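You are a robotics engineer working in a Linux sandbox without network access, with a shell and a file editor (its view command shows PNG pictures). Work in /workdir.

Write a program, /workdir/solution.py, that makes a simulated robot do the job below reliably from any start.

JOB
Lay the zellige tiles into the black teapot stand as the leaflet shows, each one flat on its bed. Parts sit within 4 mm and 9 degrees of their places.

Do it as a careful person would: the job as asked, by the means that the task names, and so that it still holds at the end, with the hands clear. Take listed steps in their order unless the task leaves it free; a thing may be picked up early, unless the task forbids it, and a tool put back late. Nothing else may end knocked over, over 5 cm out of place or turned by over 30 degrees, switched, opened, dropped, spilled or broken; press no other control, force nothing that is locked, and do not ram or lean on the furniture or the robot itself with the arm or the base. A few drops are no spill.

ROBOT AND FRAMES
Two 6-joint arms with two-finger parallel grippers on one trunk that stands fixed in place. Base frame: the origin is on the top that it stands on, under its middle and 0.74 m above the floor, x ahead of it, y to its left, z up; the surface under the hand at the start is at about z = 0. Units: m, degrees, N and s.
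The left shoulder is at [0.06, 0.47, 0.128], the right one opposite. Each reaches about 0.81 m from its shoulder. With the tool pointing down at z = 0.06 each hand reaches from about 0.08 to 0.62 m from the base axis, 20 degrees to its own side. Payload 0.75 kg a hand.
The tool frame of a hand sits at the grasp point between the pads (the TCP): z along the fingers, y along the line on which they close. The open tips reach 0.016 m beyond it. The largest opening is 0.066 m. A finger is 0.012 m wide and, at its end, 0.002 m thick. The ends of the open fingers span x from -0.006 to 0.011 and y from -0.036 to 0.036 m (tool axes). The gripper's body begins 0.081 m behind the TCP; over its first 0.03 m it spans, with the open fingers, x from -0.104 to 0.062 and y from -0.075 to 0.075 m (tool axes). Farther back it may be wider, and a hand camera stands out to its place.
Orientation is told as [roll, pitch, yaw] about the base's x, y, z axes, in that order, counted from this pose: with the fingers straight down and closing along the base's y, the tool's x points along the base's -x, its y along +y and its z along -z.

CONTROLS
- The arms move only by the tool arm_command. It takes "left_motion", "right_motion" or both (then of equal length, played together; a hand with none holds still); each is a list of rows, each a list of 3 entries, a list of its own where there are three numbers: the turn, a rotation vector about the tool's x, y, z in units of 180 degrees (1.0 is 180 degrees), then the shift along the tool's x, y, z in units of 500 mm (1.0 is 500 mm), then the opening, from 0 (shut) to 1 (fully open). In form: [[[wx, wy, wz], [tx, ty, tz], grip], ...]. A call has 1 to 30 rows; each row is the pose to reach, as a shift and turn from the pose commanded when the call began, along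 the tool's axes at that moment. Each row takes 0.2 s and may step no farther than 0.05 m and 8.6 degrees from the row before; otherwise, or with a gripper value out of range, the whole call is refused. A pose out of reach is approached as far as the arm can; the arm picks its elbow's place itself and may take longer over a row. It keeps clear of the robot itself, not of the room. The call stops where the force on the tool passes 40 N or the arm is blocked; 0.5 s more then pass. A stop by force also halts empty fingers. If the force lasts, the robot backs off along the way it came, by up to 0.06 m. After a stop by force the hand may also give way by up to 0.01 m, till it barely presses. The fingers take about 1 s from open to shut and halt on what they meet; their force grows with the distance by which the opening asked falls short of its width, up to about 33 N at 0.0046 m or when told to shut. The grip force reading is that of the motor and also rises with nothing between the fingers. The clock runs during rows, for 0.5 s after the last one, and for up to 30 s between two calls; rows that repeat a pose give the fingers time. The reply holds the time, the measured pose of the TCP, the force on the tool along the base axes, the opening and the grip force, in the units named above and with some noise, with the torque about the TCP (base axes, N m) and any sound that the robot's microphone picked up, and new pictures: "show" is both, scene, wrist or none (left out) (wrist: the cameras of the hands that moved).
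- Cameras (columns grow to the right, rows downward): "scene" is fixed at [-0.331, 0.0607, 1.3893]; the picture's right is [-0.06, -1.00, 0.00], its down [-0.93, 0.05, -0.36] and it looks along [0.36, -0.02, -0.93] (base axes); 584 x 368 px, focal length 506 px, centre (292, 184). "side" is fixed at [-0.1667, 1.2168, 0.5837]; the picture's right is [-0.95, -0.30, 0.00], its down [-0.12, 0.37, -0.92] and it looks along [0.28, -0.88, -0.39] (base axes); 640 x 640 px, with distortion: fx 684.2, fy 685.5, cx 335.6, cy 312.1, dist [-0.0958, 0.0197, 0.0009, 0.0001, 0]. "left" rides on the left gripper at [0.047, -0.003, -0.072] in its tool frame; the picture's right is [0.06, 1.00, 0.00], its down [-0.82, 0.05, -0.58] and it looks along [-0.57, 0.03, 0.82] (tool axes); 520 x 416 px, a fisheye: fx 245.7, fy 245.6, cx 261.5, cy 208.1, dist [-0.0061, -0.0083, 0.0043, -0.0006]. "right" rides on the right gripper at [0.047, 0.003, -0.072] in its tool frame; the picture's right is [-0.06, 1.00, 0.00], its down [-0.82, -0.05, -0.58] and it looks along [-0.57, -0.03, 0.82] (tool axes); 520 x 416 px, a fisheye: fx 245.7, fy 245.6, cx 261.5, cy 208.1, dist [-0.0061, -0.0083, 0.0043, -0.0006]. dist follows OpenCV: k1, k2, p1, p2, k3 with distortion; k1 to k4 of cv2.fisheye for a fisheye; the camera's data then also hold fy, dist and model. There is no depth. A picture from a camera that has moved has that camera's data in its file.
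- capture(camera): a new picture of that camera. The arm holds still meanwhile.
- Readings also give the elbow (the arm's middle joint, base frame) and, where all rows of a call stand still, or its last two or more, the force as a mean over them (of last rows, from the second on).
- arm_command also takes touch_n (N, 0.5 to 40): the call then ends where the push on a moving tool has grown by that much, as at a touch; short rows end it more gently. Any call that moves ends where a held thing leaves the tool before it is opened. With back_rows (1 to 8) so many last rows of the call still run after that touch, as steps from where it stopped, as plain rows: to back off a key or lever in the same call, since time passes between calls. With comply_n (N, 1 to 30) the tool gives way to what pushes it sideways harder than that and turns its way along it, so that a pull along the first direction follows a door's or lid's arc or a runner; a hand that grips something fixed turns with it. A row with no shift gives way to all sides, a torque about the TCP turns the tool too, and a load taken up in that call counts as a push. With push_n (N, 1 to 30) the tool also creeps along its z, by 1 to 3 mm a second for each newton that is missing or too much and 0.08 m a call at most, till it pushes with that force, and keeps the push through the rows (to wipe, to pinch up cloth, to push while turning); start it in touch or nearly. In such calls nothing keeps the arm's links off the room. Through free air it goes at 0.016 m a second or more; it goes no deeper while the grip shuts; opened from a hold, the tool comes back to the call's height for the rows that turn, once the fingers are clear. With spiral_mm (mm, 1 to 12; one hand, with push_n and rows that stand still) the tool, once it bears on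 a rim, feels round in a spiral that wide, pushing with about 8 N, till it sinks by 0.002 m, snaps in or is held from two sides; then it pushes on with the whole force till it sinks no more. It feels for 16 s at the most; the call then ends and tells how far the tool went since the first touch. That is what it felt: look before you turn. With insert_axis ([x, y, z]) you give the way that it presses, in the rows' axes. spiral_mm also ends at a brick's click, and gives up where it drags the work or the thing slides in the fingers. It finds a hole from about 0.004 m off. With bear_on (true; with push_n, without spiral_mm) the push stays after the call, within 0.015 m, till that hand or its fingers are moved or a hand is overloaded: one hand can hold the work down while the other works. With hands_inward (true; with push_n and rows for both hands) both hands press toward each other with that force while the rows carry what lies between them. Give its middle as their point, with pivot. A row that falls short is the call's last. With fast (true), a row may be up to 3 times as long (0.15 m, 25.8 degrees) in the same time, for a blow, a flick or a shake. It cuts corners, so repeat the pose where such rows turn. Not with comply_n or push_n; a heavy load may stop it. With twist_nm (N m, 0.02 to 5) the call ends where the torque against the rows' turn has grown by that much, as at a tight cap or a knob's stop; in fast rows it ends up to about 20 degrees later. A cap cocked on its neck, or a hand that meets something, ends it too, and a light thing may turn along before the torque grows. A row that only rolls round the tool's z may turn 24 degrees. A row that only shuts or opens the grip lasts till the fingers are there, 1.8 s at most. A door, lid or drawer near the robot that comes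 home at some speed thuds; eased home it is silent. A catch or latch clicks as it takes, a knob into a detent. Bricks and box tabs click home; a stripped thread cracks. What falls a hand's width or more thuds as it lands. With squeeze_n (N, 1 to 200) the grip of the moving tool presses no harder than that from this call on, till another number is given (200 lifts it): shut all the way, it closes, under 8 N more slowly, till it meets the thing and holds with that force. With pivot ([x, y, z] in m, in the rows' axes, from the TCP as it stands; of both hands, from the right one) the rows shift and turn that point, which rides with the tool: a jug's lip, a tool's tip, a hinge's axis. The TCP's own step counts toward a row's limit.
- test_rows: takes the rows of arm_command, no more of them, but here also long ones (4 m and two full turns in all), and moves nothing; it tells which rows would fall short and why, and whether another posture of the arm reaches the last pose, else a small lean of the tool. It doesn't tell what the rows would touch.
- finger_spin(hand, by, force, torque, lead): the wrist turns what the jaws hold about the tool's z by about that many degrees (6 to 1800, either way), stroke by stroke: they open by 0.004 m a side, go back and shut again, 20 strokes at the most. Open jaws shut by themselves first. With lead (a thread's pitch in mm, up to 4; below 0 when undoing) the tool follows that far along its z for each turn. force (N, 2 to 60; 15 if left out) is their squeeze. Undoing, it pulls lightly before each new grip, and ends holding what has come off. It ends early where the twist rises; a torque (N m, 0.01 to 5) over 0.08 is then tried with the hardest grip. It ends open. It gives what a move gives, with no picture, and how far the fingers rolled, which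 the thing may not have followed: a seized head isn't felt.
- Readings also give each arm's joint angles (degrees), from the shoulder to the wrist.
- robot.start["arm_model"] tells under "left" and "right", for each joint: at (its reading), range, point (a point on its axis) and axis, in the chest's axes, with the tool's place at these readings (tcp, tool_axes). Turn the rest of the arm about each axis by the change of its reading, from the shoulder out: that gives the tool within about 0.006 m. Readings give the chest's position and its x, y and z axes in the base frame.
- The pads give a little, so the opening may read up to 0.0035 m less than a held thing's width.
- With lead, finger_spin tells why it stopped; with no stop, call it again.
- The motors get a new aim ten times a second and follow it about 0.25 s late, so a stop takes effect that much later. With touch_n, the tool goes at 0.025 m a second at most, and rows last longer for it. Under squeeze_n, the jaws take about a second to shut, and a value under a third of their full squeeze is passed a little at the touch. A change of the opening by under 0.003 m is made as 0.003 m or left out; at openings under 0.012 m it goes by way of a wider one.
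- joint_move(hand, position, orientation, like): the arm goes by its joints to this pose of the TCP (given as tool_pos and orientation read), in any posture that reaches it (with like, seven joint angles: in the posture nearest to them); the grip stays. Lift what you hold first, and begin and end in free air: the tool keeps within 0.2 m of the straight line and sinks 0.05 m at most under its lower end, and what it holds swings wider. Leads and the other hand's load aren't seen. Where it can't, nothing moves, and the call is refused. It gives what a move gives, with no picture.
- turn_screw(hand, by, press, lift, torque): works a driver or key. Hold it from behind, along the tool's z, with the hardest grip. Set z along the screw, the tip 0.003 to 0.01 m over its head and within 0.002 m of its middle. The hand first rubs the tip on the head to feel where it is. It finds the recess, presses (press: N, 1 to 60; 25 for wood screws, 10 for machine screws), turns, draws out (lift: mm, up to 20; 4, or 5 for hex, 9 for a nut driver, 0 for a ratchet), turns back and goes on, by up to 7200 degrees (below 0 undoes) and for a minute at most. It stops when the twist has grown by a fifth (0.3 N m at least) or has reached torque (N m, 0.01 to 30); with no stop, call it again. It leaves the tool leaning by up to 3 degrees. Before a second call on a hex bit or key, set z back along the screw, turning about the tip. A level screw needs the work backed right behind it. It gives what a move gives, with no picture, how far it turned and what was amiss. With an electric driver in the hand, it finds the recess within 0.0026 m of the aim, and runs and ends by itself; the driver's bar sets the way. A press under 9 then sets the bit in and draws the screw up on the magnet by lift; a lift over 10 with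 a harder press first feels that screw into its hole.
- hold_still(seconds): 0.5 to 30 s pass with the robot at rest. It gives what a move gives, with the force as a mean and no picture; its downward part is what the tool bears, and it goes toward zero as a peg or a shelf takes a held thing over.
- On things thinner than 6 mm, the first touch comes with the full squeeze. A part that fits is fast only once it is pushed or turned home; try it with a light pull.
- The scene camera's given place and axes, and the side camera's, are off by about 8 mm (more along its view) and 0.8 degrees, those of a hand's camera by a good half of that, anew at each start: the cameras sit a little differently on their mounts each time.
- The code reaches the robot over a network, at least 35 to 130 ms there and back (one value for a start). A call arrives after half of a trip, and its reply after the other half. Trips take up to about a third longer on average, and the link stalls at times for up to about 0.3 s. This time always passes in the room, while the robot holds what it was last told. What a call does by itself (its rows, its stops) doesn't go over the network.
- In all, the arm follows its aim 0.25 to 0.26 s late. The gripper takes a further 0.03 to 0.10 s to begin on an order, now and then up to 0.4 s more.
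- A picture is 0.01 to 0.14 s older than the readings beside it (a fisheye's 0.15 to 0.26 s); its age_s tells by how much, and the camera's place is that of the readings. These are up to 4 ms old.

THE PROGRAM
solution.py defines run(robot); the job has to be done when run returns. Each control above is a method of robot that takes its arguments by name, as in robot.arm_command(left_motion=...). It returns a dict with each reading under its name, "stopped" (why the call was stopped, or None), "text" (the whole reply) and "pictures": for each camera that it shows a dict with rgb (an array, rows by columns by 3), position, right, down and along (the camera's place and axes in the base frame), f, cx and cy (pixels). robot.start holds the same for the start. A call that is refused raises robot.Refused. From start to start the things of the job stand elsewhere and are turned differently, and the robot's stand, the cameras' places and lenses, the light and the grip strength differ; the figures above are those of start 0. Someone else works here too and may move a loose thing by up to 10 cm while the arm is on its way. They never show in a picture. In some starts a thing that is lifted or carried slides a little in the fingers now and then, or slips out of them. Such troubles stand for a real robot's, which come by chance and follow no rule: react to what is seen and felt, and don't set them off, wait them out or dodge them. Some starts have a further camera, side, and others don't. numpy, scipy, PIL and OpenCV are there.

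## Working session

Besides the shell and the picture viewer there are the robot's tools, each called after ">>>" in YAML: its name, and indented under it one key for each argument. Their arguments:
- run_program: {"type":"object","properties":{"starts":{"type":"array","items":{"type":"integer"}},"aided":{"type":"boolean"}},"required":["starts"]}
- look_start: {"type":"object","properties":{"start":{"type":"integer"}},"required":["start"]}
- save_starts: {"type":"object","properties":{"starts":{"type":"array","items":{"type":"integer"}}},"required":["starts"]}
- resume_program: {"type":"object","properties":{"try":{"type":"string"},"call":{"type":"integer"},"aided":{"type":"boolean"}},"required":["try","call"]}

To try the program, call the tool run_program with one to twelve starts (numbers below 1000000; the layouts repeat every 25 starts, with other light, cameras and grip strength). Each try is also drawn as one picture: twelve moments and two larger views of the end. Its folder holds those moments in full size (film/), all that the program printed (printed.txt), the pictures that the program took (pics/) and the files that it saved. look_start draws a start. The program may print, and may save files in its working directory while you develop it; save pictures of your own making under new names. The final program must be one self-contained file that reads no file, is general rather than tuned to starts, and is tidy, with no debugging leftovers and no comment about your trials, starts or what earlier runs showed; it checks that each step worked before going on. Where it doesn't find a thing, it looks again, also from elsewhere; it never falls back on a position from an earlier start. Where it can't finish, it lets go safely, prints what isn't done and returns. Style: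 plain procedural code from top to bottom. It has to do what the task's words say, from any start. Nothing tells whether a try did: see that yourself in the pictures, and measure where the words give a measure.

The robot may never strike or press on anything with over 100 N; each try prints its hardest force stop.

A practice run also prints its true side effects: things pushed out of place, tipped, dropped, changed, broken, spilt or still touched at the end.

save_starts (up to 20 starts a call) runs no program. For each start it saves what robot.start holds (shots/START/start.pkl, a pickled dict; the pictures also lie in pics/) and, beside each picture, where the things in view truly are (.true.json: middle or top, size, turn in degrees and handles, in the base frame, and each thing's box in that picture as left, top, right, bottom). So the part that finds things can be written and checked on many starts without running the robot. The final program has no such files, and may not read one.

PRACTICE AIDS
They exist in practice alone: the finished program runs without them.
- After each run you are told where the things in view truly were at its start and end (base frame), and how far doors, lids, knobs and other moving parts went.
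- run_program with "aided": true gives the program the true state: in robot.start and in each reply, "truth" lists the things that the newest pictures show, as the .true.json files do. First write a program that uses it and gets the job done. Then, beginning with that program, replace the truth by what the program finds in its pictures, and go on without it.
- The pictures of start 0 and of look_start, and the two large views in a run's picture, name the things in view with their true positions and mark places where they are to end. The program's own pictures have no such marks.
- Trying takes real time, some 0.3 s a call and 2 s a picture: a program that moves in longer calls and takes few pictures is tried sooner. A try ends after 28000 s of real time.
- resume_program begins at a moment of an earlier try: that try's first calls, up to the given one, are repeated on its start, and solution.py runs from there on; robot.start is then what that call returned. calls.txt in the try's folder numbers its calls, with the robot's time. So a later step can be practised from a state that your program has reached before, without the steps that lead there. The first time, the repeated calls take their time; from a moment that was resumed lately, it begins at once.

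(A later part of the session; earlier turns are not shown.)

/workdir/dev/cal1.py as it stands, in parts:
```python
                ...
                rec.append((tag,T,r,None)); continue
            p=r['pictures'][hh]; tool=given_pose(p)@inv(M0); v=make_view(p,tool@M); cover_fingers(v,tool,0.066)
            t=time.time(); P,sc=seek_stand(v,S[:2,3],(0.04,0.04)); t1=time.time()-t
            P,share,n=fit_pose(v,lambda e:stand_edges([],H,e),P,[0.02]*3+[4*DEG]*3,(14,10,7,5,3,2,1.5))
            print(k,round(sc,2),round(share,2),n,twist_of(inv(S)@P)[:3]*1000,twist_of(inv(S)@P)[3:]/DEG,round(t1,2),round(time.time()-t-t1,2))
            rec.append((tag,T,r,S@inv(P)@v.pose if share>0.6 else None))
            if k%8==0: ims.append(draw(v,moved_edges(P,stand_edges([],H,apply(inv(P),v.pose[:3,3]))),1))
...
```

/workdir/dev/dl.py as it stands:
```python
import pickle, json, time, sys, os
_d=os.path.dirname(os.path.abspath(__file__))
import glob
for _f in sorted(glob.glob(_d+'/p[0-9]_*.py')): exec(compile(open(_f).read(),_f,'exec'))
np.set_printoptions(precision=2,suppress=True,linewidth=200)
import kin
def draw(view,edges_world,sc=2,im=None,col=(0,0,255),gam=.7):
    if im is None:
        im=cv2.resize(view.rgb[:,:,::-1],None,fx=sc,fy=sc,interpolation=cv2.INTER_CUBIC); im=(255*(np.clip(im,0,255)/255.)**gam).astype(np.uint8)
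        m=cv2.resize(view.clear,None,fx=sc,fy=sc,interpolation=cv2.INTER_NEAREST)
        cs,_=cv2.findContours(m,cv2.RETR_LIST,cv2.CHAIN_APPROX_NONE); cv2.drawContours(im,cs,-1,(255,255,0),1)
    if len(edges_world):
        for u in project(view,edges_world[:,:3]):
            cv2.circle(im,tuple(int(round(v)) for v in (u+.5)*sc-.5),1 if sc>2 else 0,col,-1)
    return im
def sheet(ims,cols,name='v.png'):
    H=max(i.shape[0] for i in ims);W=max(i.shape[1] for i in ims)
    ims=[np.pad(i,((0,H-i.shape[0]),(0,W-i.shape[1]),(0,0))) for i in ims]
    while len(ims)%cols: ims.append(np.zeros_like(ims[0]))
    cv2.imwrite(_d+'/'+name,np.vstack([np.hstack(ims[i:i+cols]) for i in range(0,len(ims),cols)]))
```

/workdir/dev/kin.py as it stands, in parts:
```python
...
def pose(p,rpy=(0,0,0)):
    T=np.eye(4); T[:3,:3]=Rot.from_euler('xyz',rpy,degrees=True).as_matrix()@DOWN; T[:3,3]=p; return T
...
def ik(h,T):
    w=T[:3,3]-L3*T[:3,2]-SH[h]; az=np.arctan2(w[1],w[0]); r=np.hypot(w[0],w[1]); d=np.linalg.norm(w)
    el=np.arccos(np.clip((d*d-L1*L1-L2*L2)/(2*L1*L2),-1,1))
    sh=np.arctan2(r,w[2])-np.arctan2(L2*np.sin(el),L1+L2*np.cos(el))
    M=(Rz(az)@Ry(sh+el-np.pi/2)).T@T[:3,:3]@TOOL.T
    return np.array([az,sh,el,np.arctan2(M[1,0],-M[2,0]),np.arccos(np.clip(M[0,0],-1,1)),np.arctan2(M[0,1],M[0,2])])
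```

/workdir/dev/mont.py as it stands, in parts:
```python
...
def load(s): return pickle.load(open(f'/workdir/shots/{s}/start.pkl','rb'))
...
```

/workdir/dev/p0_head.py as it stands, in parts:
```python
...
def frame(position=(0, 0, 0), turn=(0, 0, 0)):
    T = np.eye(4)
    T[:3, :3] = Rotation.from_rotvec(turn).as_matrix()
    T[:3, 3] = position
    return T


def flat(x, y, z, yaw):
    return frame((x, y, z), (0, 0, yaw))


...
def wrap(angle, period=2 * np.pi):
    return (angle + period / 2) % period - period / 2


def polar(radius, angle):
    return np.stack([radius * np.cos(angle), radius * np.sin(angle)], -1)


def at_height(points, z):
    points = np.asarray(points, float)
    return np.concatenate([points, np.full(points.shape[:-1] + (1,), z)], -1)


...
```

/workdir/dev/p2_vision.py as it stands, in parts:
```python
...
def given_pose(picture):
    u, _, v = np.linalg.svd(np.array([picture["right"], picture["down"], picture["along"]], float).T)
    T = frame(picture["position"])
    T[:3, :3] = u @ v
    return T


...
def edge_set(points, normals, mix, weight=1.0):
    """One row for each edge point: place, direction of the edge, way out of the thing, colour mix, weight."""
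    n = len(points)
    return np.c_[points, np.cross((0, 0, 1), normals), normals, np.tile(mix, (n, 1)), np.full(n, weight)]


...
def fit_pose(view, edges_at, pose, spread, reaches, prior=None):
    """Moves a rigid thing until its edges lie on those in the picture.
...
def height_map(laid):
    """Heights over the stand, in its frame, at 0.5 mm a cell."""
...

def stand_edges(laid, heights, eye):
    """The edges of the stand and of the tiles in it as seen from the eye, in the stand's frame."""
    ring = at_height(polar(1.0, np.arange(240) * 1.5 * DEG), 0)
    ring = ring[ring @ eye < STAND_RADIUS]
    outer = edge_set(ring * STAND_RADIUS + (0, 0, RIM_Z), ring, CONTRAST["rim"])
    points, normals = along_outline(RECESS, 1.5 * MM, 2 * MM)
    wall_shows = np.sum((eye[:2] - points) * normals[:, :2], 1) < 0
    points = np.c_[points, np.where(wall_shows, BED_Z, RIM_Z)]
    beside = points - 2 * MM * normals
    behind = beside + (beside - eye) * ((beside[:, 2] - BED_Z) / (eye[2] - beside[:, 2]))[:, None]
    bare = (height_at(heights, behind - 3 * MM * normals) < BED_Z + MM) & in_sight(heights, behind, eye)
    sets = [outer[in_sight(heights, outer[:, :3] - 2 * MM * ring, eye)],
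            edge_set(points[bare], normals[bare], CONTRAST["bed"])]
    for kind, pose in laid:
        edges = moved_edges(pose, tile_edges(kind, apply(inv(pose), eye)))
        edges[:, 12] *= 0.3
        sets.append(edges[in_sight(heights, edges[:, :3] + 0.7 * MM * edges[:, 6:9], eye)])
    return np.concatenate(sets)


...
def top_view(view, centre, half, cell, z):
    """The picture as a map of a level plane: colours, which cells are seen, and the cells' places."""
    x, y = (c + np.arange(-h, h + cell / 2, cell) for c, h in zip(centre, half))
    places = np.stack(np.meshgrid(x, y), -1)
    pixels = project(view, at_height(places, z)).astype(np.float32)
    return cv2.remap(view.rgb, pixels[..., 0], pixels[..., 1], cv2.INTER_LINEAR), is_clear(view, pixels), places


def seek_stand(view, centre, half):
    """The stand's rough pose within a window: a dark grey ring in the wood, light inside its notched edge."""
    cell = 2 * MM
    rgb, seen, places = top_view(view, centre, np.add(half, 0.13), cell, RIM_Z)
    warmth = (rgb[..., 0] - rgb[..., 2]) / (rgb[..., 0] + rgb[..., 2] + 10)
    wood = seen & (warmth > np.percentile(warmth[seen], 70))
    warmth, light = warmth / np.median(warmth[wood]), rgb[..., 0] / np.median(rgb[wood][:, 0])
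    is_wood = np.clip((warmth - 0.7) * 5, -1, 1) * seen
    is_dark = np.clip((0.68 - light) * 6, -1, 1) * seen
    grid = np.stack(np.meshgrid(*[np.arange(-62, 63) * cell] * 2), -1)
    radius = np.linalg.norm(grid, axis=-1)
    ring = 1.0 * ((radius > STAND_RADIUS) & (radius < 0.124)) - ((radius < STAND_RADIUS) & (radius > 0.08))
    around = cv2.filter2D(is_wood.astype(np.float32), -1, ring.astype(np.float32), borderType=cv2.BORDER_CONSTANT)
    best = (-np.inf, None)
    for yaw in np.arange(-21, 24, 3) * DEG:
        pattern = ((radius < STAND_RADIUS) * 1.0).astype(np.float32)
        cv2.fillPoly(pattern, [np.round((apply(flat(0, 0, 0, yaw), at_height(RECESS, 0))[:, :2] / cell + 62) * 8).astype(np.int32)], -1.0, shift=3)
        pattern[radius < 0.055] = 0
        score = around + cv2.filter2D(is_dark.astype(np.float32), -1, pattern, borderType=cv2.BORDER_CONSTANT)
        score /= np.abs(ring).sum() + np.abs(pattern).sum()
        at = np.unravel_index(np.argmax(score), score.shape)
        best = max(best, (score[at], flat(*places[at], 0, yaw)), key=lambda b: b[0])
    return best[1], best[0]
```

View /workdir/dev/v.png

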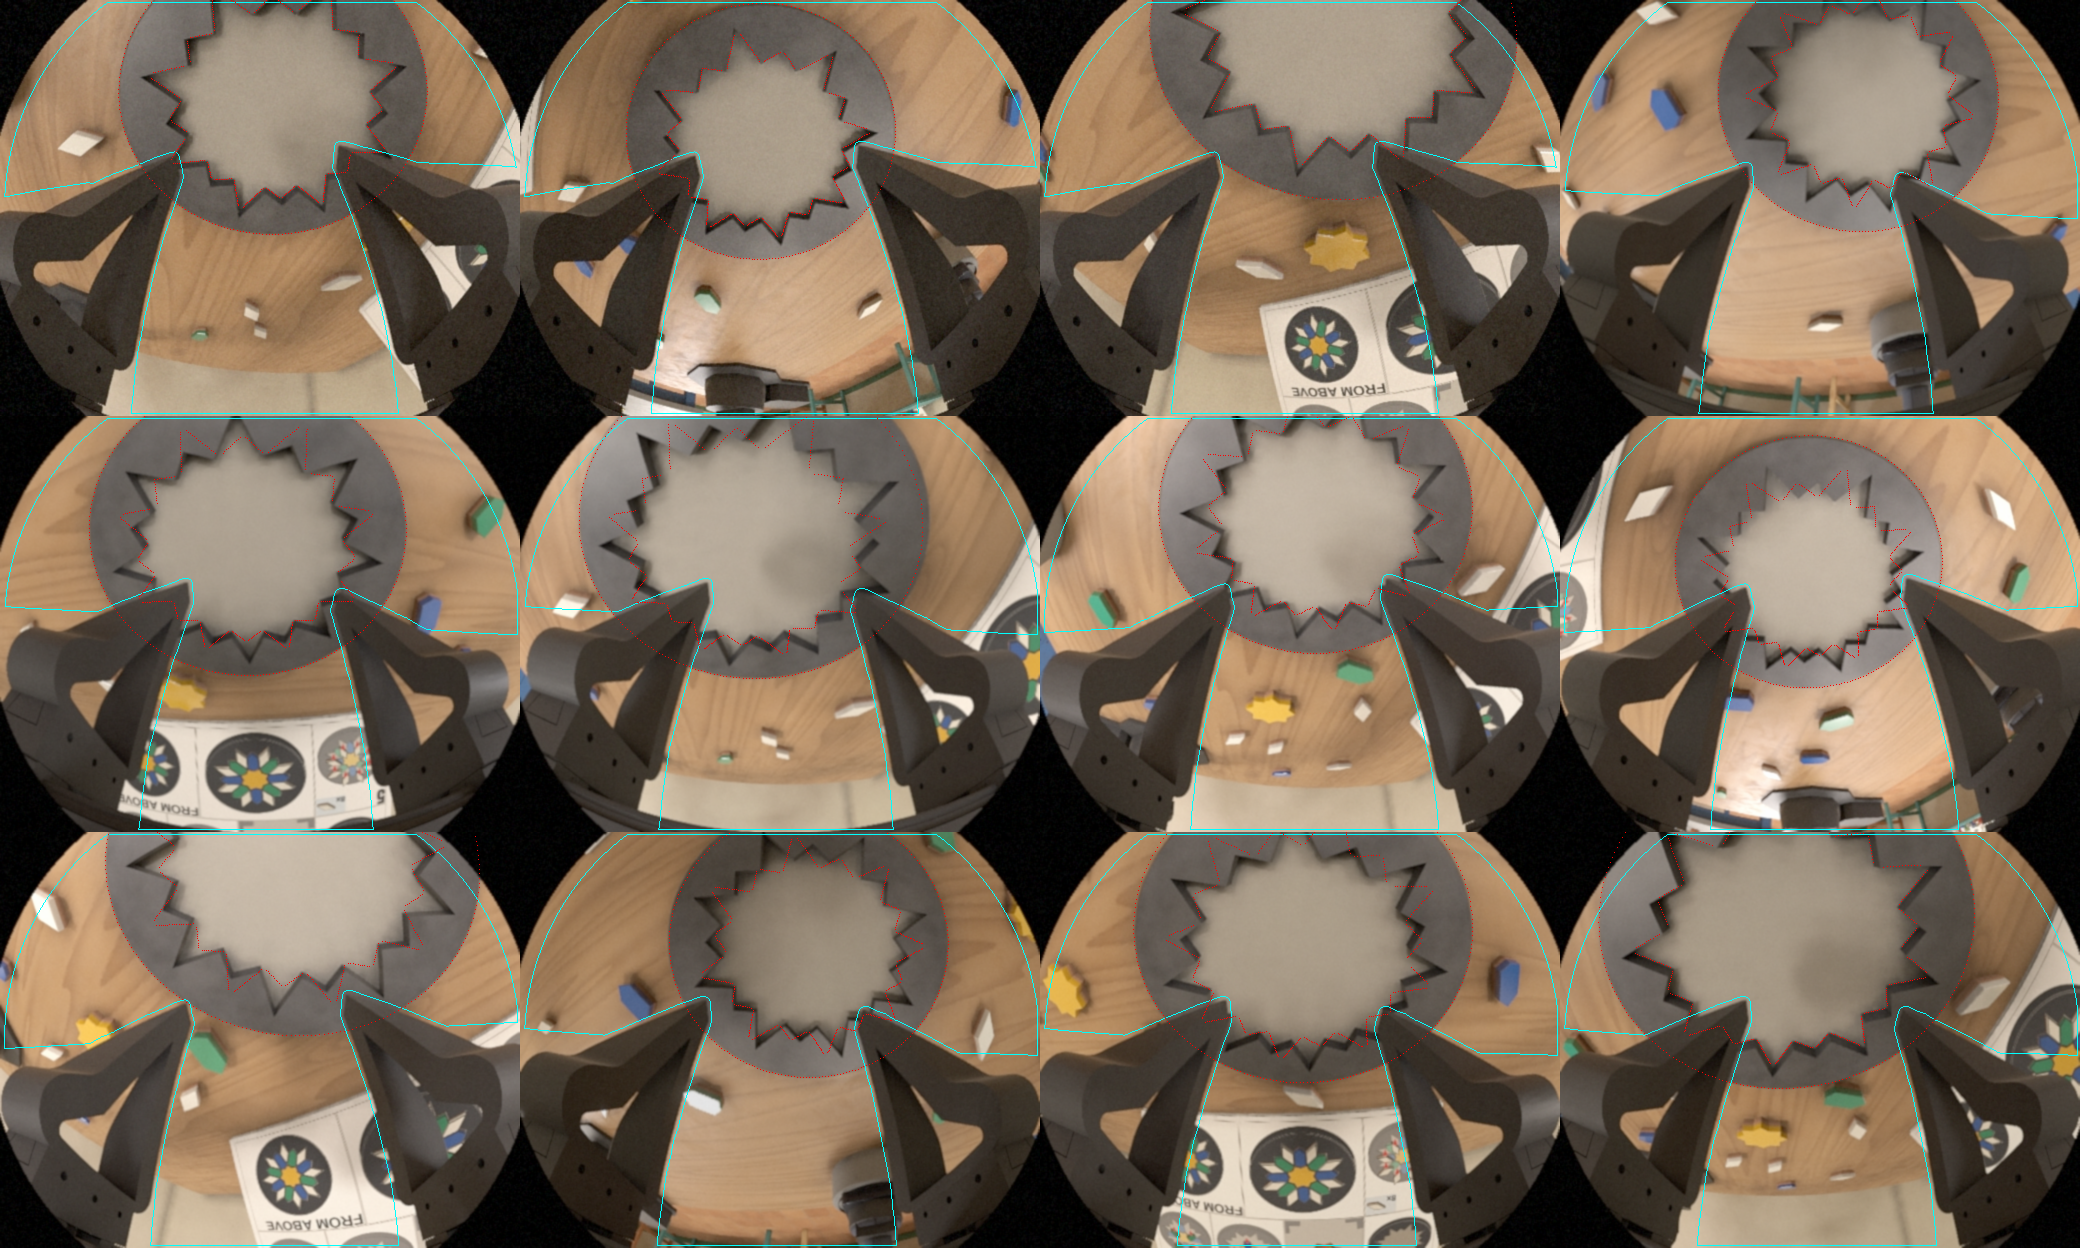

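```bash
cd /workdir/dev; python3 - <<'E'
s=open('p2_vision.py').read()
i=s.index('def seek_stand')
s=s[:i]+'''def seek_stand(view, centre, half):
    """The stand's rough place within a window, as a grey ring with wood round it, and how well that matched."""
    cell = 2 * MM
    rgb, seen, places = top_view(view, centre, np.add(half, 0.13), cell, RIM_Z)
    warmth = (rgb[..., 0] - rgb[..., 2]) / (rgb[..., 0] + rgb[..., 2] + 10)
    is_wood = np.clip((warmth / np.percentile(warmth[seen], 75) - 0.68) * 5, -1, 1) * seen
    radius = np.linalg.norm(np.stack(np.meshgrid(*[np.arange(-62, 63) * cell] * 2), -1), axis=-1)
    ring = 1.0 * ((radius > STAND_RADIUS) & (radius < 0.124)) - ((radius < STAND_RADIUS) & (radius > 0.08))
    score = cv2.filter2D(is_wood.astype(np.float32), -1, ring / np.abs(ring).sum(), borderType=cv2.BORDER_CONSTANT)
    at = np.unravel_index(np.argmax(score), score.shape)
    return frame((*places[at], 0)), score[at]


def lock_on_stand(view, rough, laid):
    """The stand's pose from a rough place, at whichever turn within an eighth matches best."""
    heights = height_map(laid)
    spread = [15 * MM] * 3 + [4 * DEG] * 3
    ring, _, _ = fit_pose(view, ring_edges, rough, spread, (20, 14, 9, 6))
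    fits = [fit_pose(view, lambda eye: stand_edges(laid, heights, eye), ring @ flat(0, 0, 0, yaw), spread, (9, 6, 4, 2.5, 1.5))
            for yaw in np.arange(-4, 5) * 5 * DEG]
    return max(fits, key=lambda fit: fit[2])

'''
s=s.replace('''def stand_edges(laid, heights, eye):
    """The edges of the stand and of the tiles in it as seen from the eye, in the stand's frame."""
    ring = at_height(polar(1.0, np.arange(240) * 1.5 * DEG), 0)
    ring = ring[ring @ eye < STAND_RADIUS]
    outer = edge_set(ring * STAND_RADIUS + (0, 0, RIM_Z), ring, CONTRAST["rim"])
''','''def ring_edges(eye):
    ring = at_height(polar(1.0, np.arange(240) * 1.5 * DEG), 0)
    ring = ring[ring @ eye < STAND_RADIUS]
    return edge_set(ring * STAND_RADIUS + (0, 0, RIM_Z), ring, CONTRAST["rim"])


def stand_edges(laid, heights, eye):
    """The edges of the stand and of the tiles in it as seen from the eye, in the stand's frame."""
    outer = ring_edges(eye)
''').replace("outer[:, :3] - 2 * MM * ring, eye","outer[:, :3] - 2 * MM * outer[:, 6:9], eye")
open('p2_vision.py','w').write(s)
s=open('cal1.py').read()
s=s.replace("P,share,n=fit_pose(v,lambda e:stand_edges([],H,e),P,[0.02]*3+[4*DEG]*3,(14,10,7,5,3,2,1.5))","P,share,n=lock_on_stand(v,P,[])").replace("tool=given_pose(p)@inv(M0)","tool=rd(r)")
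s=s.replace("print(k,round","if share<0.7: print(k,round").replace('share>0.6','share>0.55')
open('cal1.py','w').write(s)
E
python3 cal1.py
cat > cal2.py <<'E'
from dl import *
D=pickle.load(open('cal1.pkl','rb'))
for (s,h),(M0,M,rec,tr) in D.items():
    print(s,h)
    for tag,T,r,C in rec:
        if C is None: continue
        qr=kin.ik(h,kin.pose(r[h+'_tool_pos'],r[h+'_orientation'])); qt=kin.ik(h,C@inv(M)); qc=kin.ik(h,T)
        print(np.round(qr/DEG),'true-read',wrap(qt-qr)/DEG,'read-cmd',(qr-qc)/DEG)
E
python3 cal2.py
```

```text
nominal [ 47.78   2.66 -70.66] [-26.91 -28.5   90.11] [0.57 0.38 0.28 0.03 0.03 0.03]
mount [-5.12  1.92 -2.89] [-0.07 -0.3   0.23] 1.0 0.18731069564819336
7 0.47 0.7 310 [ 4.55 -5.53 -4.16] [-2.38 -1.38 -3.75] 0.01 0.48
8 0.52 0.69 337 [ 5.52 -7.26 -4.12] [-1.59 -1.01 -3.69] 0.01 0.5
9 0.69 0.68 383 [ 4.58 -9.13 -2.97] [-1.86 -1.13 -3.86] 0.01 0.55
11 0.51 0.67 343 [ 3.93 -6.59 -4.6 ] [-2.25 -0.59 -3.59] 0.01 0.53
13 0.49 0.67 356 [ 3.79 -5.86 -4.48] [-2.91 -0.77 -3.71] 0.01 0.5
16 0.62 0.69 397 [ 6.54 -7.   -4.31] [-2.37 -1.64 -3.94] 0.01 0.5
17 0.52 0.62 302 [ 5.18 -9.14 -3.08] [-1.25 -0.31 -3.68] 0.01 0.49
21 0.57 0.65 366 [ 4.24 -8.64 -4.37] [-2.8  -0.92 -3.78] 0.01 0.48
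22 0.5 0.66 320 [ 3.95 -6.46 -3.94] [-1.85 -1.03 -3.78] 0.01 0.52
27 0.51 0.7 390 [ 3.29 -6.31 -6.34] [-2.48 -0.2  -3.51] 0.01 0.46
nominal [ 47.65  -2.96 -72.49] [-28.1  -26.41  83.53] [0.28 0.23 0.18 0.03 0.03 0.03]
mount [ 5.52 -1.79 -5.35] [-0.25  0.24 -0.45] 1.0 0.16194629669189453
7 0.67 0.69 382 [-3.57 -1.58 -0.24] [-0.94  1.31  1.71] 0.01 0.47
8 0.6 0.61 340 [-4.04  0.35 -2.49] [-1.26  2.04  1.67] 0.01 0.45
9 0.57 0.7 351 [-3.5   0.33 -2.16] [-1.    1.46  2.05] 0.01 0.45
10 0.57 0.6 298 [-5.58  0.06 -3.3 ] [-1.68  1.75  1.58] 0.01 0.45
11 0.61 0.63 327 [-3.45 -1.48 -1.26] [-1.11  1.17  1.84] 0.01 0.5
14 0.7 0.7 366 [-2.23 -1.46 -0.74] [-1.    1.28  1.88] 0.01 0.51
15 0.52 0.66 298 [-2.97 -1.14 -1.07] [-1.09  1.57  1.55] 0.01 0.49
16 0.6 0.66 351 [-1.66 -0.49 -1.63] [-0.91  1.34  1.86] 0.01 0.53
19 0.54 0.69 326 [-2.41 -0.36 -1.27] [-1.04  1.9   1.86] 0.01 0.42
20 0.51 0.66 279 [-2.56  0.12 -1.57] [-1.02  2.24  2.09] 0.01 0.42
22 0.6 0.62 354 [-4.75 -0.31 -3.01] [-1.24  1.47  2.02] 0.01 0.5
24 0.55 0.69 335 [-1.87 -1.84 -0.6 ] [-1.16  1.24  2.14] 0.01 0.45
25 0.62 0.64 370 [-3.52 -1.72 -2.41] [-0.72  1.49  1.41] 0.01 0.45
28 0.63 0.67 348 [-2.48 -1.88 -0.09] [-1.17  1.27  2.1 ] 0.01 0.44
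nominal [ 47.14   2.89 -70.54] [-26.92 -28.5   90.16] [0.72 0.44 0.36 0.07 0.05 0.05]
mount [ 2.19 -0.91 -2.03] [ 0.43 -0.01  0.45] 1.0 0.19143366813659668
8 0.53 0.7 366 [ 2.93 -2.57 -2.71] [-1.45 -0.87  3.98] 0.01 0.46
9 0.71 0.69 391 [ 5.29 -1.25 -1.52] [-1.35 -1.03  3.72] 0.01 0.52
11 0.55 0.67 361 [ 3.34 -3.07 -3.77] [-1.22 -0.96  4.07] 0.01 0.53
13 0.52 0.7 376 [ 2.84 -4.17 -3.83] [-1.63 -1.22  3.84] 0.01 0.54
15 0.43 0.68 327 [ 2.61 -1.57 -4.15] [-1.21 -1.35  4.33] 0.01 0.52
17 0.56 0.63 350 [ 4.95 -0.78 -1.85] [-1.43 -0.34  3.91] 0.01 0.49
21 0.65 0.65 374 [ 3.77 -3.18 -3.11] [-1.72 -1.32  3.66] 0.01 0.53
22 0.56 0.62 311 [ 5.4  -2.13 -2.1 ] [-1.52 -1.14  3.89] 0.01 0.51
23 0.51 0.7 334 [ 3.72 -3.12 -2.94] [-1.67 -1.17  3.99] 0.01 0.54
27 0.55 0.69 388 [ 3.04 -2.86 -4.9 ] [-1.39 -1.33  4.04] 0.01 0.53
28 0.56 0.67 367 [ 2.55 -3.21 -3.94] [-2.07 -1.76  3.97] 0.01 0.52
nominal [ 47.28  -2.93 -72.61] [-28.1  -26.4   83.59] [0.44 0.29 0.2  0.05 0.05 0.04]
mount [ 5.09 -1.45 -0.75] [ 0.03 -0.06 -0.23] 1.0 0.16971063613891602
8 0.61 0.6 354 [-13.35  12.95  -3.17] [-0.39  6.61  3.84] 0.01 0.53
10 0.58 0.59 292 [-16.88  13.49  -3.43] [-0.77  6.75  2.85] 0.01 0.47
11 0.51 0.66 343 [-10.8    8.25   3.26] [-1.16  6.41  3.3 ] 0.01 0.49
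12 0.52 0.69 375 [-9.45  6.14  4.66] [-1.39  6.15  4.13] 0.01 0.52
14 0.65 0.68 365 [-10.06   8.86   2.39] [-0.88  6.46  3.68] 0.01 0.48
16 0.54 0.68 342 [-8.72 10.7   0.37] [-0.75  6.66  4.16] 0.01 0.44
19 0.55 0.68 327 [-12.51   9.98   0.86] [-1.12  7.32  3.88] 0.01 0.43
22 0.57 0.55 318 [-14.44  13.56  -4.03] [-0.9   6.45  3.91] 0.01 0.54
23 0.53 0.67 364 [-12.02   7.72   4.76] [-0.92  6.27  3.09] 0.01 0.53
24 0.42 0.7 311 [-7.24  8.29  2.63] [-1.07  6.35  4.39] 0.01 0.55
25 0.57 0.66 361 [-13.08  10.63   0.85] [-0.46  6.78  2.48] 0.01 0.48
28 0.53 0.65 334 [-9.49  8.05  3.01] [-1.08  6.34  4.02] 0.01 0.49
0 right
[ 62.  63.  27.  -0. 104. 157.] true-read [-0.12 -1.13  1.28  1.46 -1.56 -3.97] read-cmd [-0.28  0.51  0.99  0.07 -0.12 -0.19]
[ 66.  47.  52.  -5.  86. 138.] true-read [-0.03 -0.75  0.39  1.36 -0.97 -3.86] read-cmd [-0.16  1.89  0.31  0.11 -0.05  0.2 ]
[ 69.  51.  41.  -4.  93. 116.] true-read [-0.06 -1.05  0.96  1.43 -1.47 -3.9 ] read-cmd [-0.34  0.5   0.81 -0.12  0.25  0.48]
[59. 58. 28. -5. 97. 81.] true-read [-0.75  0.11 -0.78  2.42 -0.   -4.21] read-cmd [ 0.04  1.2  -0.31  0.27  0.64  0.39]
[62. 52. 44.  3. 88. 59.] true-read [-0.01 -1.    0.92  1.38 -1.35 -3.86] read-cmd [-0.23  2.23 -0.21 -0.13  0.15  0.42]
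[64. 54. 39. -4. 85. 37.] true-read [ 0.05 -1.23  1.36  1.16 -1.65 -3.72] read-cmd [-0.24  1.11 -0.19  0.01  0.73  0.25]
[59. 53. 39.  5. 92.  7.] true-read [-0.36 -1.52  2.03  1.84 -2.16 -4.43] read-cmd [ 0.28  2.1   0.28 -0.13  0.34  0.42]
[ 66.  53.  43.   4.  76. -11.] true-read [ 0.   -1.33  1.56  1.34 -2.02 -3.88] read-cmd [-0.38  0.7   0.14  0.12  0.29 -0.06]
[ 61.  47.  57.   6.  73. -42.] true-read [-0.13 -0.93  0.83  1.48 -1.25 -4.08] read-cmd [ 0.19  2.21 -0.44 -0.28  0.53  0.4 ]
[ 64.  49.  44.  -3.  94. -62.] true-read [-0.46 -1.12  1.15  2.04 -1.54 -4.51] read-cmd [-0.29  0.47  1.03  0.08 -0.04  0.44]
[ 70.  49.  44.  -5.  92. -80.] true-read [ 0.53 -0.81  0.65  0.5  -1.17 -3.09] read-cmd [-0.18  1.64  1.03  0.09  0.18  0.47]
[  65.   44.   51.    5.   83. -110.] true-read [ 0.11 -1.05  0.91  1.12 -1.39 -3.83] read-cmd [ 0.2   2.1   0.09 -0.15  0.17  0.33]
[  68.   43.   55.   -2.   84. -131.] true-read [-0.4  -0.96  0.63  1.87 -1.17 -4.09] read-cmd [-0.21  2.12 -0.09 -0.05  0.04  0.33]
[  61.   34.   70.    3.   71. -164.] true-read [ 0.17 -1.45  1.25  0.87 -1.78 -3.64] read-cmd [ 0.36  1.78  0.15 -0.36  0.02  0.59]
[ 62.  52.  37.   4.  96. -29.] true-read [-0.34 -1.51  1.85  1.79 -2.01 -4.29] read-cmd [-0.3   0.7   0.72  0.    0.15 -0.4 ]
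[67. 53. 44. -4. 85. 49.] true-read [-0.07 -1.15  1.08  1.64 -1.46 -3.96] read-cmd [-0.3   0.37  0.48  0.02 -0.06 -0.42]
[65. 49. 52. -4. 79. 92.] true-read [-0.04 -0.88  0.7   1.44 -1.27 -3.88] read-cmd [ 0.18  1.84  0.46  0.13  0.04 -0.33]
[61. 49. 51. -7. 87. 94.] true-read [-0.07 -0.96  0.87  1.37 -1.33 -3.82] read-cmd [ 0.34  1.29  1.15  0.2  -0.38 -0.2 ]
[ 65.  44.  55.  -0.  78. -61.] true-read [-0.1  -0.64 -0.04  1.42 -0.37 -3.97] read-cmd [-0.32  1.87  0.3  -0.07  0.04  0.28]
[ 65.  46.  50.   4.  79. -82.] true-read [-0.02 -0.79  0.48  1.33 -1.06 -3.95] read-cmd [ 0.31  0.84  0.29 -0.16  0.4   0.25]
[ 59.  46.  51.   8.  84. -28.] true-read [-0.23 -1.24  1.16  1.51 -1.37 -4.15] read-cmd [ 0.23  1.99  0.35 -0.23  0.19 -0.43]
[ 61.  38.  65.   4.  69. -50.] true-read [-0.41 -1.09  1.    1.91 -1.38 -4.65] read-cmd [-0.37  1.91  0.15  0.25  0.27  0.16]
0 left
[-61.  38.  64.  -0.  73. 163.] true-read [-0.42  0.41 -0.92  1.55  0.68  0.98] read-cmd [ 0.33  0.37  0.99 -0.01 -0.01 -0.13]
[-68.  38.  63.   5.  79. 131.] true-read [-0.96  0.59 -1.23  2.39  1.03  0.36] read-cmd [ 0.3   1.83  0.96 -0.2  -0.13  0.39]
[-67.  38.  67.  -1.  72. 110.] true-read [-0.52  0.44 -1.08  1.74  1.    1.08] read-cmd [-0.43  0.8   0.37  0.2   0.25  0.33]
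[-70.  48.  44.  -2.  90.  81.] true-read [-0.84  1.72 -3.27  2.25  2.54  0.68] read-cmd [ 0.08  0.32  1.35  0.17 -0.26  0.16]
[-63.  51.  46.  -4.  88.  64.] true-read [-0.47  0.72 -1.59  1.66  1.38  1.11] read-cmd [-0.23  0.26  0.82  0.37 -0.42  0.19]
[-59.  37.  68.  -4.  70.  44.] true-read [-0.41  0.55 -1.1   1.53  1.12  1.21] read-cmd [-0.48  1.78  0.2   0.08  0.15  0.18]
[-64.  44.  55.  -8.  74.  15.] true-read [-0.61  0.07 -0.38  1.75  0.46  0.88] read-cmd [0.18 0.78 0.52 0.22 0.19 0.14]
[-62.  43.  58.  -5.  82.  -8.] true-read [-0.56  0.36 -0.88  1.69  0.9   0.92] read-cmd [-0.13  2.23 -0.29 -0.18  0.23  0.6 ]
[-63.  59.  33.  -3.  87. -36.] true-read [-0.73  0.66 -1.45  1.87  1.11  0.74] read-cmd [ 0.27  0.76  0.37 -0.07  0.54  0.07]
[-65.  44.  59.   2.  76. -62.] true-read [-0.65  0.23 -0.7   1.61  0.69  0.9 ] read-cmd [0.17 2.04 0.08 0.   0.26 0.47]
[-62.  52.  36.   3.  90. -83.] true-read [-0.82  1.52 -2.93  2.03  2.13  0.67] read-cmd [-0.16  0.63  0.91  0.02 -0.04  0.49]
[ -58.   48.   46.   -4.   93. -104.] true-read [-0.62  0.18 -0.58  1.72  0.47  0.92] read-cmd [-0.22  2.12 -0.17  0.15  0.13  0.25]
[ -64.   41.   58.    3.   86. -135.] true-read [-1.    0.25 -0.68  2.24  0.51  0.55] read-cmd [0.19 1.95 0.03 0.02 0.14 0.32]
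[ -67.   38.   64.    5.   85. -163.] true-read [-1.15  0.1  -0.28  2.56  0.2   0.47] read-cmd [ 0.28  1.83  0.   -0.02  0.06  0.2 ]
[-66.  47.  50.  10.  81. -76.] true-read [-0.74  0.66 -1.45  1.77  1.28  0.8 ] read-cmd [-0.24  0.61  0.75 -0.08  0.14 -0.27]
[-69.  39.  61.   1.  78.  83.] true-read [-0.52  0.67 -1.52  1.79  1.44  1.25] read-cmd [ 0.31  1.97  0.19 -0.09 -0.12 -0.11]
[-62.  50.  44.  -3.  89.  27.] true-read [-0.37  0.43 -0.95  1.43  0.81  1.3 ] read-cmd [-0.31  0.56  0.88  0.29 -0.14  0.18]
[-62.  44.  62.  -2.  66.  17.] true-read [-0.5   0.36 -0.89  1.53  1.    1.22] read-cmd [0.29 2.08 0.18 0.12 0.17 0.46]
[-67.  58.  29.   4.  99.   1.] true-read [-0.61 -0.08 -0.2   1.76  0.27  0.93] read-cmd [ 0.2  -0.17  2.34 -0.13 -0.99  0.14]
[-58.  50.  45.  -0.  92. -88.] true-read [-0.57  0.41 -1.    1.62  0.78  0.9 ] read-cmd [-0.23  2.1   0.3   0.19 -0.12  0.2 ]
[-60.  47.  49.   1.  78. -52.] true-read [-0.61  0.16 -0.66  1.62  0.62  0.9 ] read-cmd [ 0.18  2.08  0.32 -0.01 -0.08 -0.46]
[-61.  40.  65.  -7.  71.  43.] true-read [-0.49  0.49 -1.04  1.68  1.1   1.09] read-cmd [ 0.25  1.98  0.2   0.29  0.08 -0.28]
2 right
[ 62.  63.  27.  -0. 104. 157.] true-read [-0.55 -0.74  0.78  1.83 -0.81  3.28] read-cmd [-0.29  0.54  1.11  0.08 -0.38 -0.31]
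[ 66.  47.  52.  -5.  85. 138.] true-read [-0.36 -0.74  0.7   1.6  -0.7   3.45] read-cmd [-0.33  1.83  0.42 -0.03 -0.08  0.35]
[ 69.  51.  42.  -4.  92. 116.] true-read [-0.37 -0.79  0.86  1.69 -0.78  3.34] read-cmd [-0.27  0.17  1.58  0.02 -0.59  0.47]
[59. 58. 29. -5. 96. 81.] true-read [-0.79  0.01 -0.44  2.2   0.15  3.21] read-cmd [ 0.16  0.47  1.1  -0.12 -0.1   0.45]
[62. 52. 45.  3. 88. 59.] true-read [-0.42 -1.05  1.23  1.67 -1.06  3.4 ] read-cmd [-0.14  1.94  0.27 -0.24  0.14  0.3 ]
[64. 54. 40. -4. 84. 37.] true-read [-0.36 -1.11  1.38  1.55 -1.16  3.46] read-cmd [-0.25  0.58  0.98  0.01  0.08  0.18]
[59. 53. 40.  5. 92.  7.] true-read [-0.73 -1.49  2.2   2.1  -1.79  2.83] read-cmd [ 0.3   2.01  0.52 -0.21 -0.18  0.1 ]
[ 66.  53.  44.   4.  76. -11.] true-read [-0.34 -1.29  1.81  1.47 -1.63  3.55] read-cmd [-0.22  0.57  0.51  0.1   0.04  0.08]
[ 61.  46.  58.   6.  72. -42.] true-read [-0.51 -1.07  1.27  1.62 -0.99  3.33] read-cmd [ 0.3   1.8   0.51 -0.36 -0.25  0.57]
[ 64.  49.  45.  -3.  93. -62.] true-read [-0.81 -1.34  1.85  2.15 -1.63  2.78] read-cmd [-0.24  0.25  1.46  0.03 -0.35  0.4 ]
[ 70.  49.  44.  -5.  92. -80.] true-read [-0.02 -1.12  1.43  1.05 -1.25  3.96] read-cmd [-0.21  1.47  1.    0.12  0.04  0.22]
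[  65.   44.   51.    5.   83. -110.] true-read [-0.45 -0.9   0.96  1.69 -0.85  3.21] read-cmd [ 0.25  1.86  0.27 -0.05 -0.06  0.27]
[  68.   43.   55.   -1.   84. -131.] true-read [-0.44 -1.25  1.51  1.65 -1.37  3.39] read-cmd [-0.36  2.02 -0.04  0.22  0.07  0.14]
[  61.   34.   70.    3.   71. -165.] true-read [-0.46 -1.27  1.26  1.53 -1.2   3.3 ] read-cmd [ 0.25  1.62  0.44 -0.4  -0.29  0.37]
[ 62.  51.  38.   4.  96. -29.] true-read [-0.8  -1.61  2.36  2.19 -1.92  2.73] read-cmd [-0.37  0.49  1.05  0.03 -0.04 -0.59]
[67. 53. 43. -4. 85. 49.] true-read [-0.39 -0.95  1.13  1.72 -0.93  3.37] read-cmd [-0.31  0.66  0.14  0.04  0.28 -0.55]
[65. 49. 52. -4. 79. 93.] true-read [-0.43 -0.9   0.99  1.8  -0.9   3.26] read-cmd [0.24 1.88 0.27 0.03 0.02 0.04]
[61. 49. 51. -7. 87. 93.] true-read [-0.48 -0.96  1.12  1.73 -0.97  3.33] read-cmd [ 0.16  1.24  1.3   0.16 -0.53 -0.46]
[ 65.  45.  55.  -0.  79. -61.] true-read [-0.55 -0.96  0.84  1.73 -0.52  3.17] read-cmd [-0.34  1.94  0.28  0.03  0.17  0.34]
[ 65.  46.  51.   5.  79. -83.] true-read [-0.5  -1.06  1.25  1.71 -1.1   3.29] read-cmd [ 0.3   0.55  0.84 -0.04  0.14  0.  ]
[ 59.  46.  51.   8.  84. -28.] true-read [-0.64 -1.33  1.67  1.88 -1.3   3.02] read-cmd [ 0.24  2.05  0.3  -0.1   0.14 -0.45]
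[ 61.  38.  65.   4.  69. -50.] true-read [-0.84 -1.26  1.72  2.27 -1.61  2.52] read-cmd [-0.18  1.92 -0.03 -0.22  0.38  0.42]
2 left
[-61.  38.  64.  -0.  72. 163.] true-read [-2.93  1.04 -1.45  6.58 -1.2  -0.53] read-cmd [ 0.24  0.33  1.28  0.03 -0.35 -0.22]
[-68.  38.  63.   5.  79. 131.] true-read [-2.91  0.8  -0.84  6.51 -1.83 -0.6 ] read-cmd [ 0.12  1.56  0.97 -0.12 -0.07  0.3 ]
[-66.  38.  66.  -1.  72. 110.] true-read [-2.95  1.23 -1.76  6.57 -0.98 -0.24] read-cmd [-0.14  0.64 -0.16  0.03  0.46  0.36]
[-69.  48.  44.  -2.  90.  81.] true-read [-2.94  2.01 -3.17  6.63 -0.34 -0.24] read-cmd [ 0.33  0.49  1.18 -0.05 -0.09  0.31]
[-63.  52.  45.  -4.  89.  64.] true-read [-2.76  1.1  -1.63  6.3  -1.22 -0.14] read-cmd [-0.03  0.74 -0.12 -0.11  0.35  0.21]
[-59.  37.  67.  -5.  70.  44.] true-read [-2.8   0.75 -0.85  6.23 -1.72 -0.15] read-cmd [-0.23  1.92 -0.11 -0.08  0.46  0.27]
[-64.  44.  55.  -8.  74.  15.] true-read [-2.95  0.54 -0.53  6.61 -2.32 -0.5 ] read-cmd [0.18 0.79 0.64 0.06 0.31 0.28]
[-62.  43.  59.  -6.  82.  -8.] true-read [-2.9   0.61 -0.72  6.27 -2.   -0.39] read-cmd [-0.09  2.02  0.06 -0.28  0.07  0.57]
[-63.  58.  34.  -3.  86. -36.] true-read [-2.86  1.04 -1.35  6.48 -1.78 -0.39] read-cmd [ 0.24  0.38  1.36 -0.04 -0.29  0.19]
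[-65.  43.  59.   2.  75. -62.] true-read [-3.08  0.62 -0.64  6.63 -1.95 -0.57] read-cmd [ 0.31  1.78  0.56 -0.23 -0.38  0.26]
[-62.  52.  35.   3.  90. -83.] true-read [-3.2   1.99 -3.05  7.1  -0.41 -0.5 ] read-cmd [-0.22  0.66  0.88 -0.17 -0.01  0.33]
[ -58.   48.   46.   -4.   93. -104.] true-read [-3.22  0.7  -0.9   6.83 -1.84 -0.66] read-cmd [-0.26  2.22 -0.3   0.29  0.11  0.4 ]
[ -64.   41.   58.    3.   86. -135.] true-read [-3.46  0.74 -0.75  7.2  -1.87 -0.95] read-cmd [ 0.04  1.86  0.22 -0.13 -0.1   0.28]
[ -67.   38.   64.    5.   85. -163.] true-read [-3.5   0.92 -0.91  7.2  -1.68 -0.93] read-cmd [0.1  1.77 0.14 0.02 0.07 0.2 ]
[-66.  47.  51.   9.  80. -76.] true-read [-3.08  1.03 -1.34  6.74 -1.36 -0.48] read-cmd [-0.27  0.49  1.09 -0.2  -0.13 -0.42]
[-69.  39.  61.   1.  78.  83.] true-read [-2.9   1.57 -2.31  6.47 -0.61 -0.09] read-cmd [ 0.42  2.11 -0.15 -0.2   0.17 -0.28]
[-61.  50.  45.  -3.  89.  28.] true-read [-2.67  0.78 -0.99  6.01 -1.84 -0.06] read-cmd [-0.2   0.44  1.23  0.28 -0.22  0.6 ]
[-62.  44.  62.  -2.  66.  17.] true-read [-2.83  0.66 -0.77  6.44 -1.78 -0.22] read-cmd [ 0.27  1.94  0.18 -0.14  0.18  0.44]
[-66.  58.  29.   4.  99.   1.] true-read [-2.87  0.88 -1.25  6.43 -1.75 -0.27] read-cmd [ 0.36  0.34  1.64 -0.43 -0.51  0.2 ]
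[-58.  51.  45.  -0.  93. -88.] true-read [-3.09  0.69 -0.88  6.64 -1.83 -0.62] read-cmd [-0.31  2.3  -0.32  0.26  0.41  0.62]
[-60.  47.  49.   1.  78. -52.] true-read [-3.06  0.63 -0.73  6.81 -1.94 -0.57] read-cmd [ 0.15  2.06  0.09 -0.11  0.23 -0.28]
[-61.  40.  64.  -7.  71.  43.] true-read [-2.82  0.71 -0.81  6.31 -1.87 -0.21] read-cmd [ 0.31  1.94  0.12  0.09  0.1  -0.46]
```

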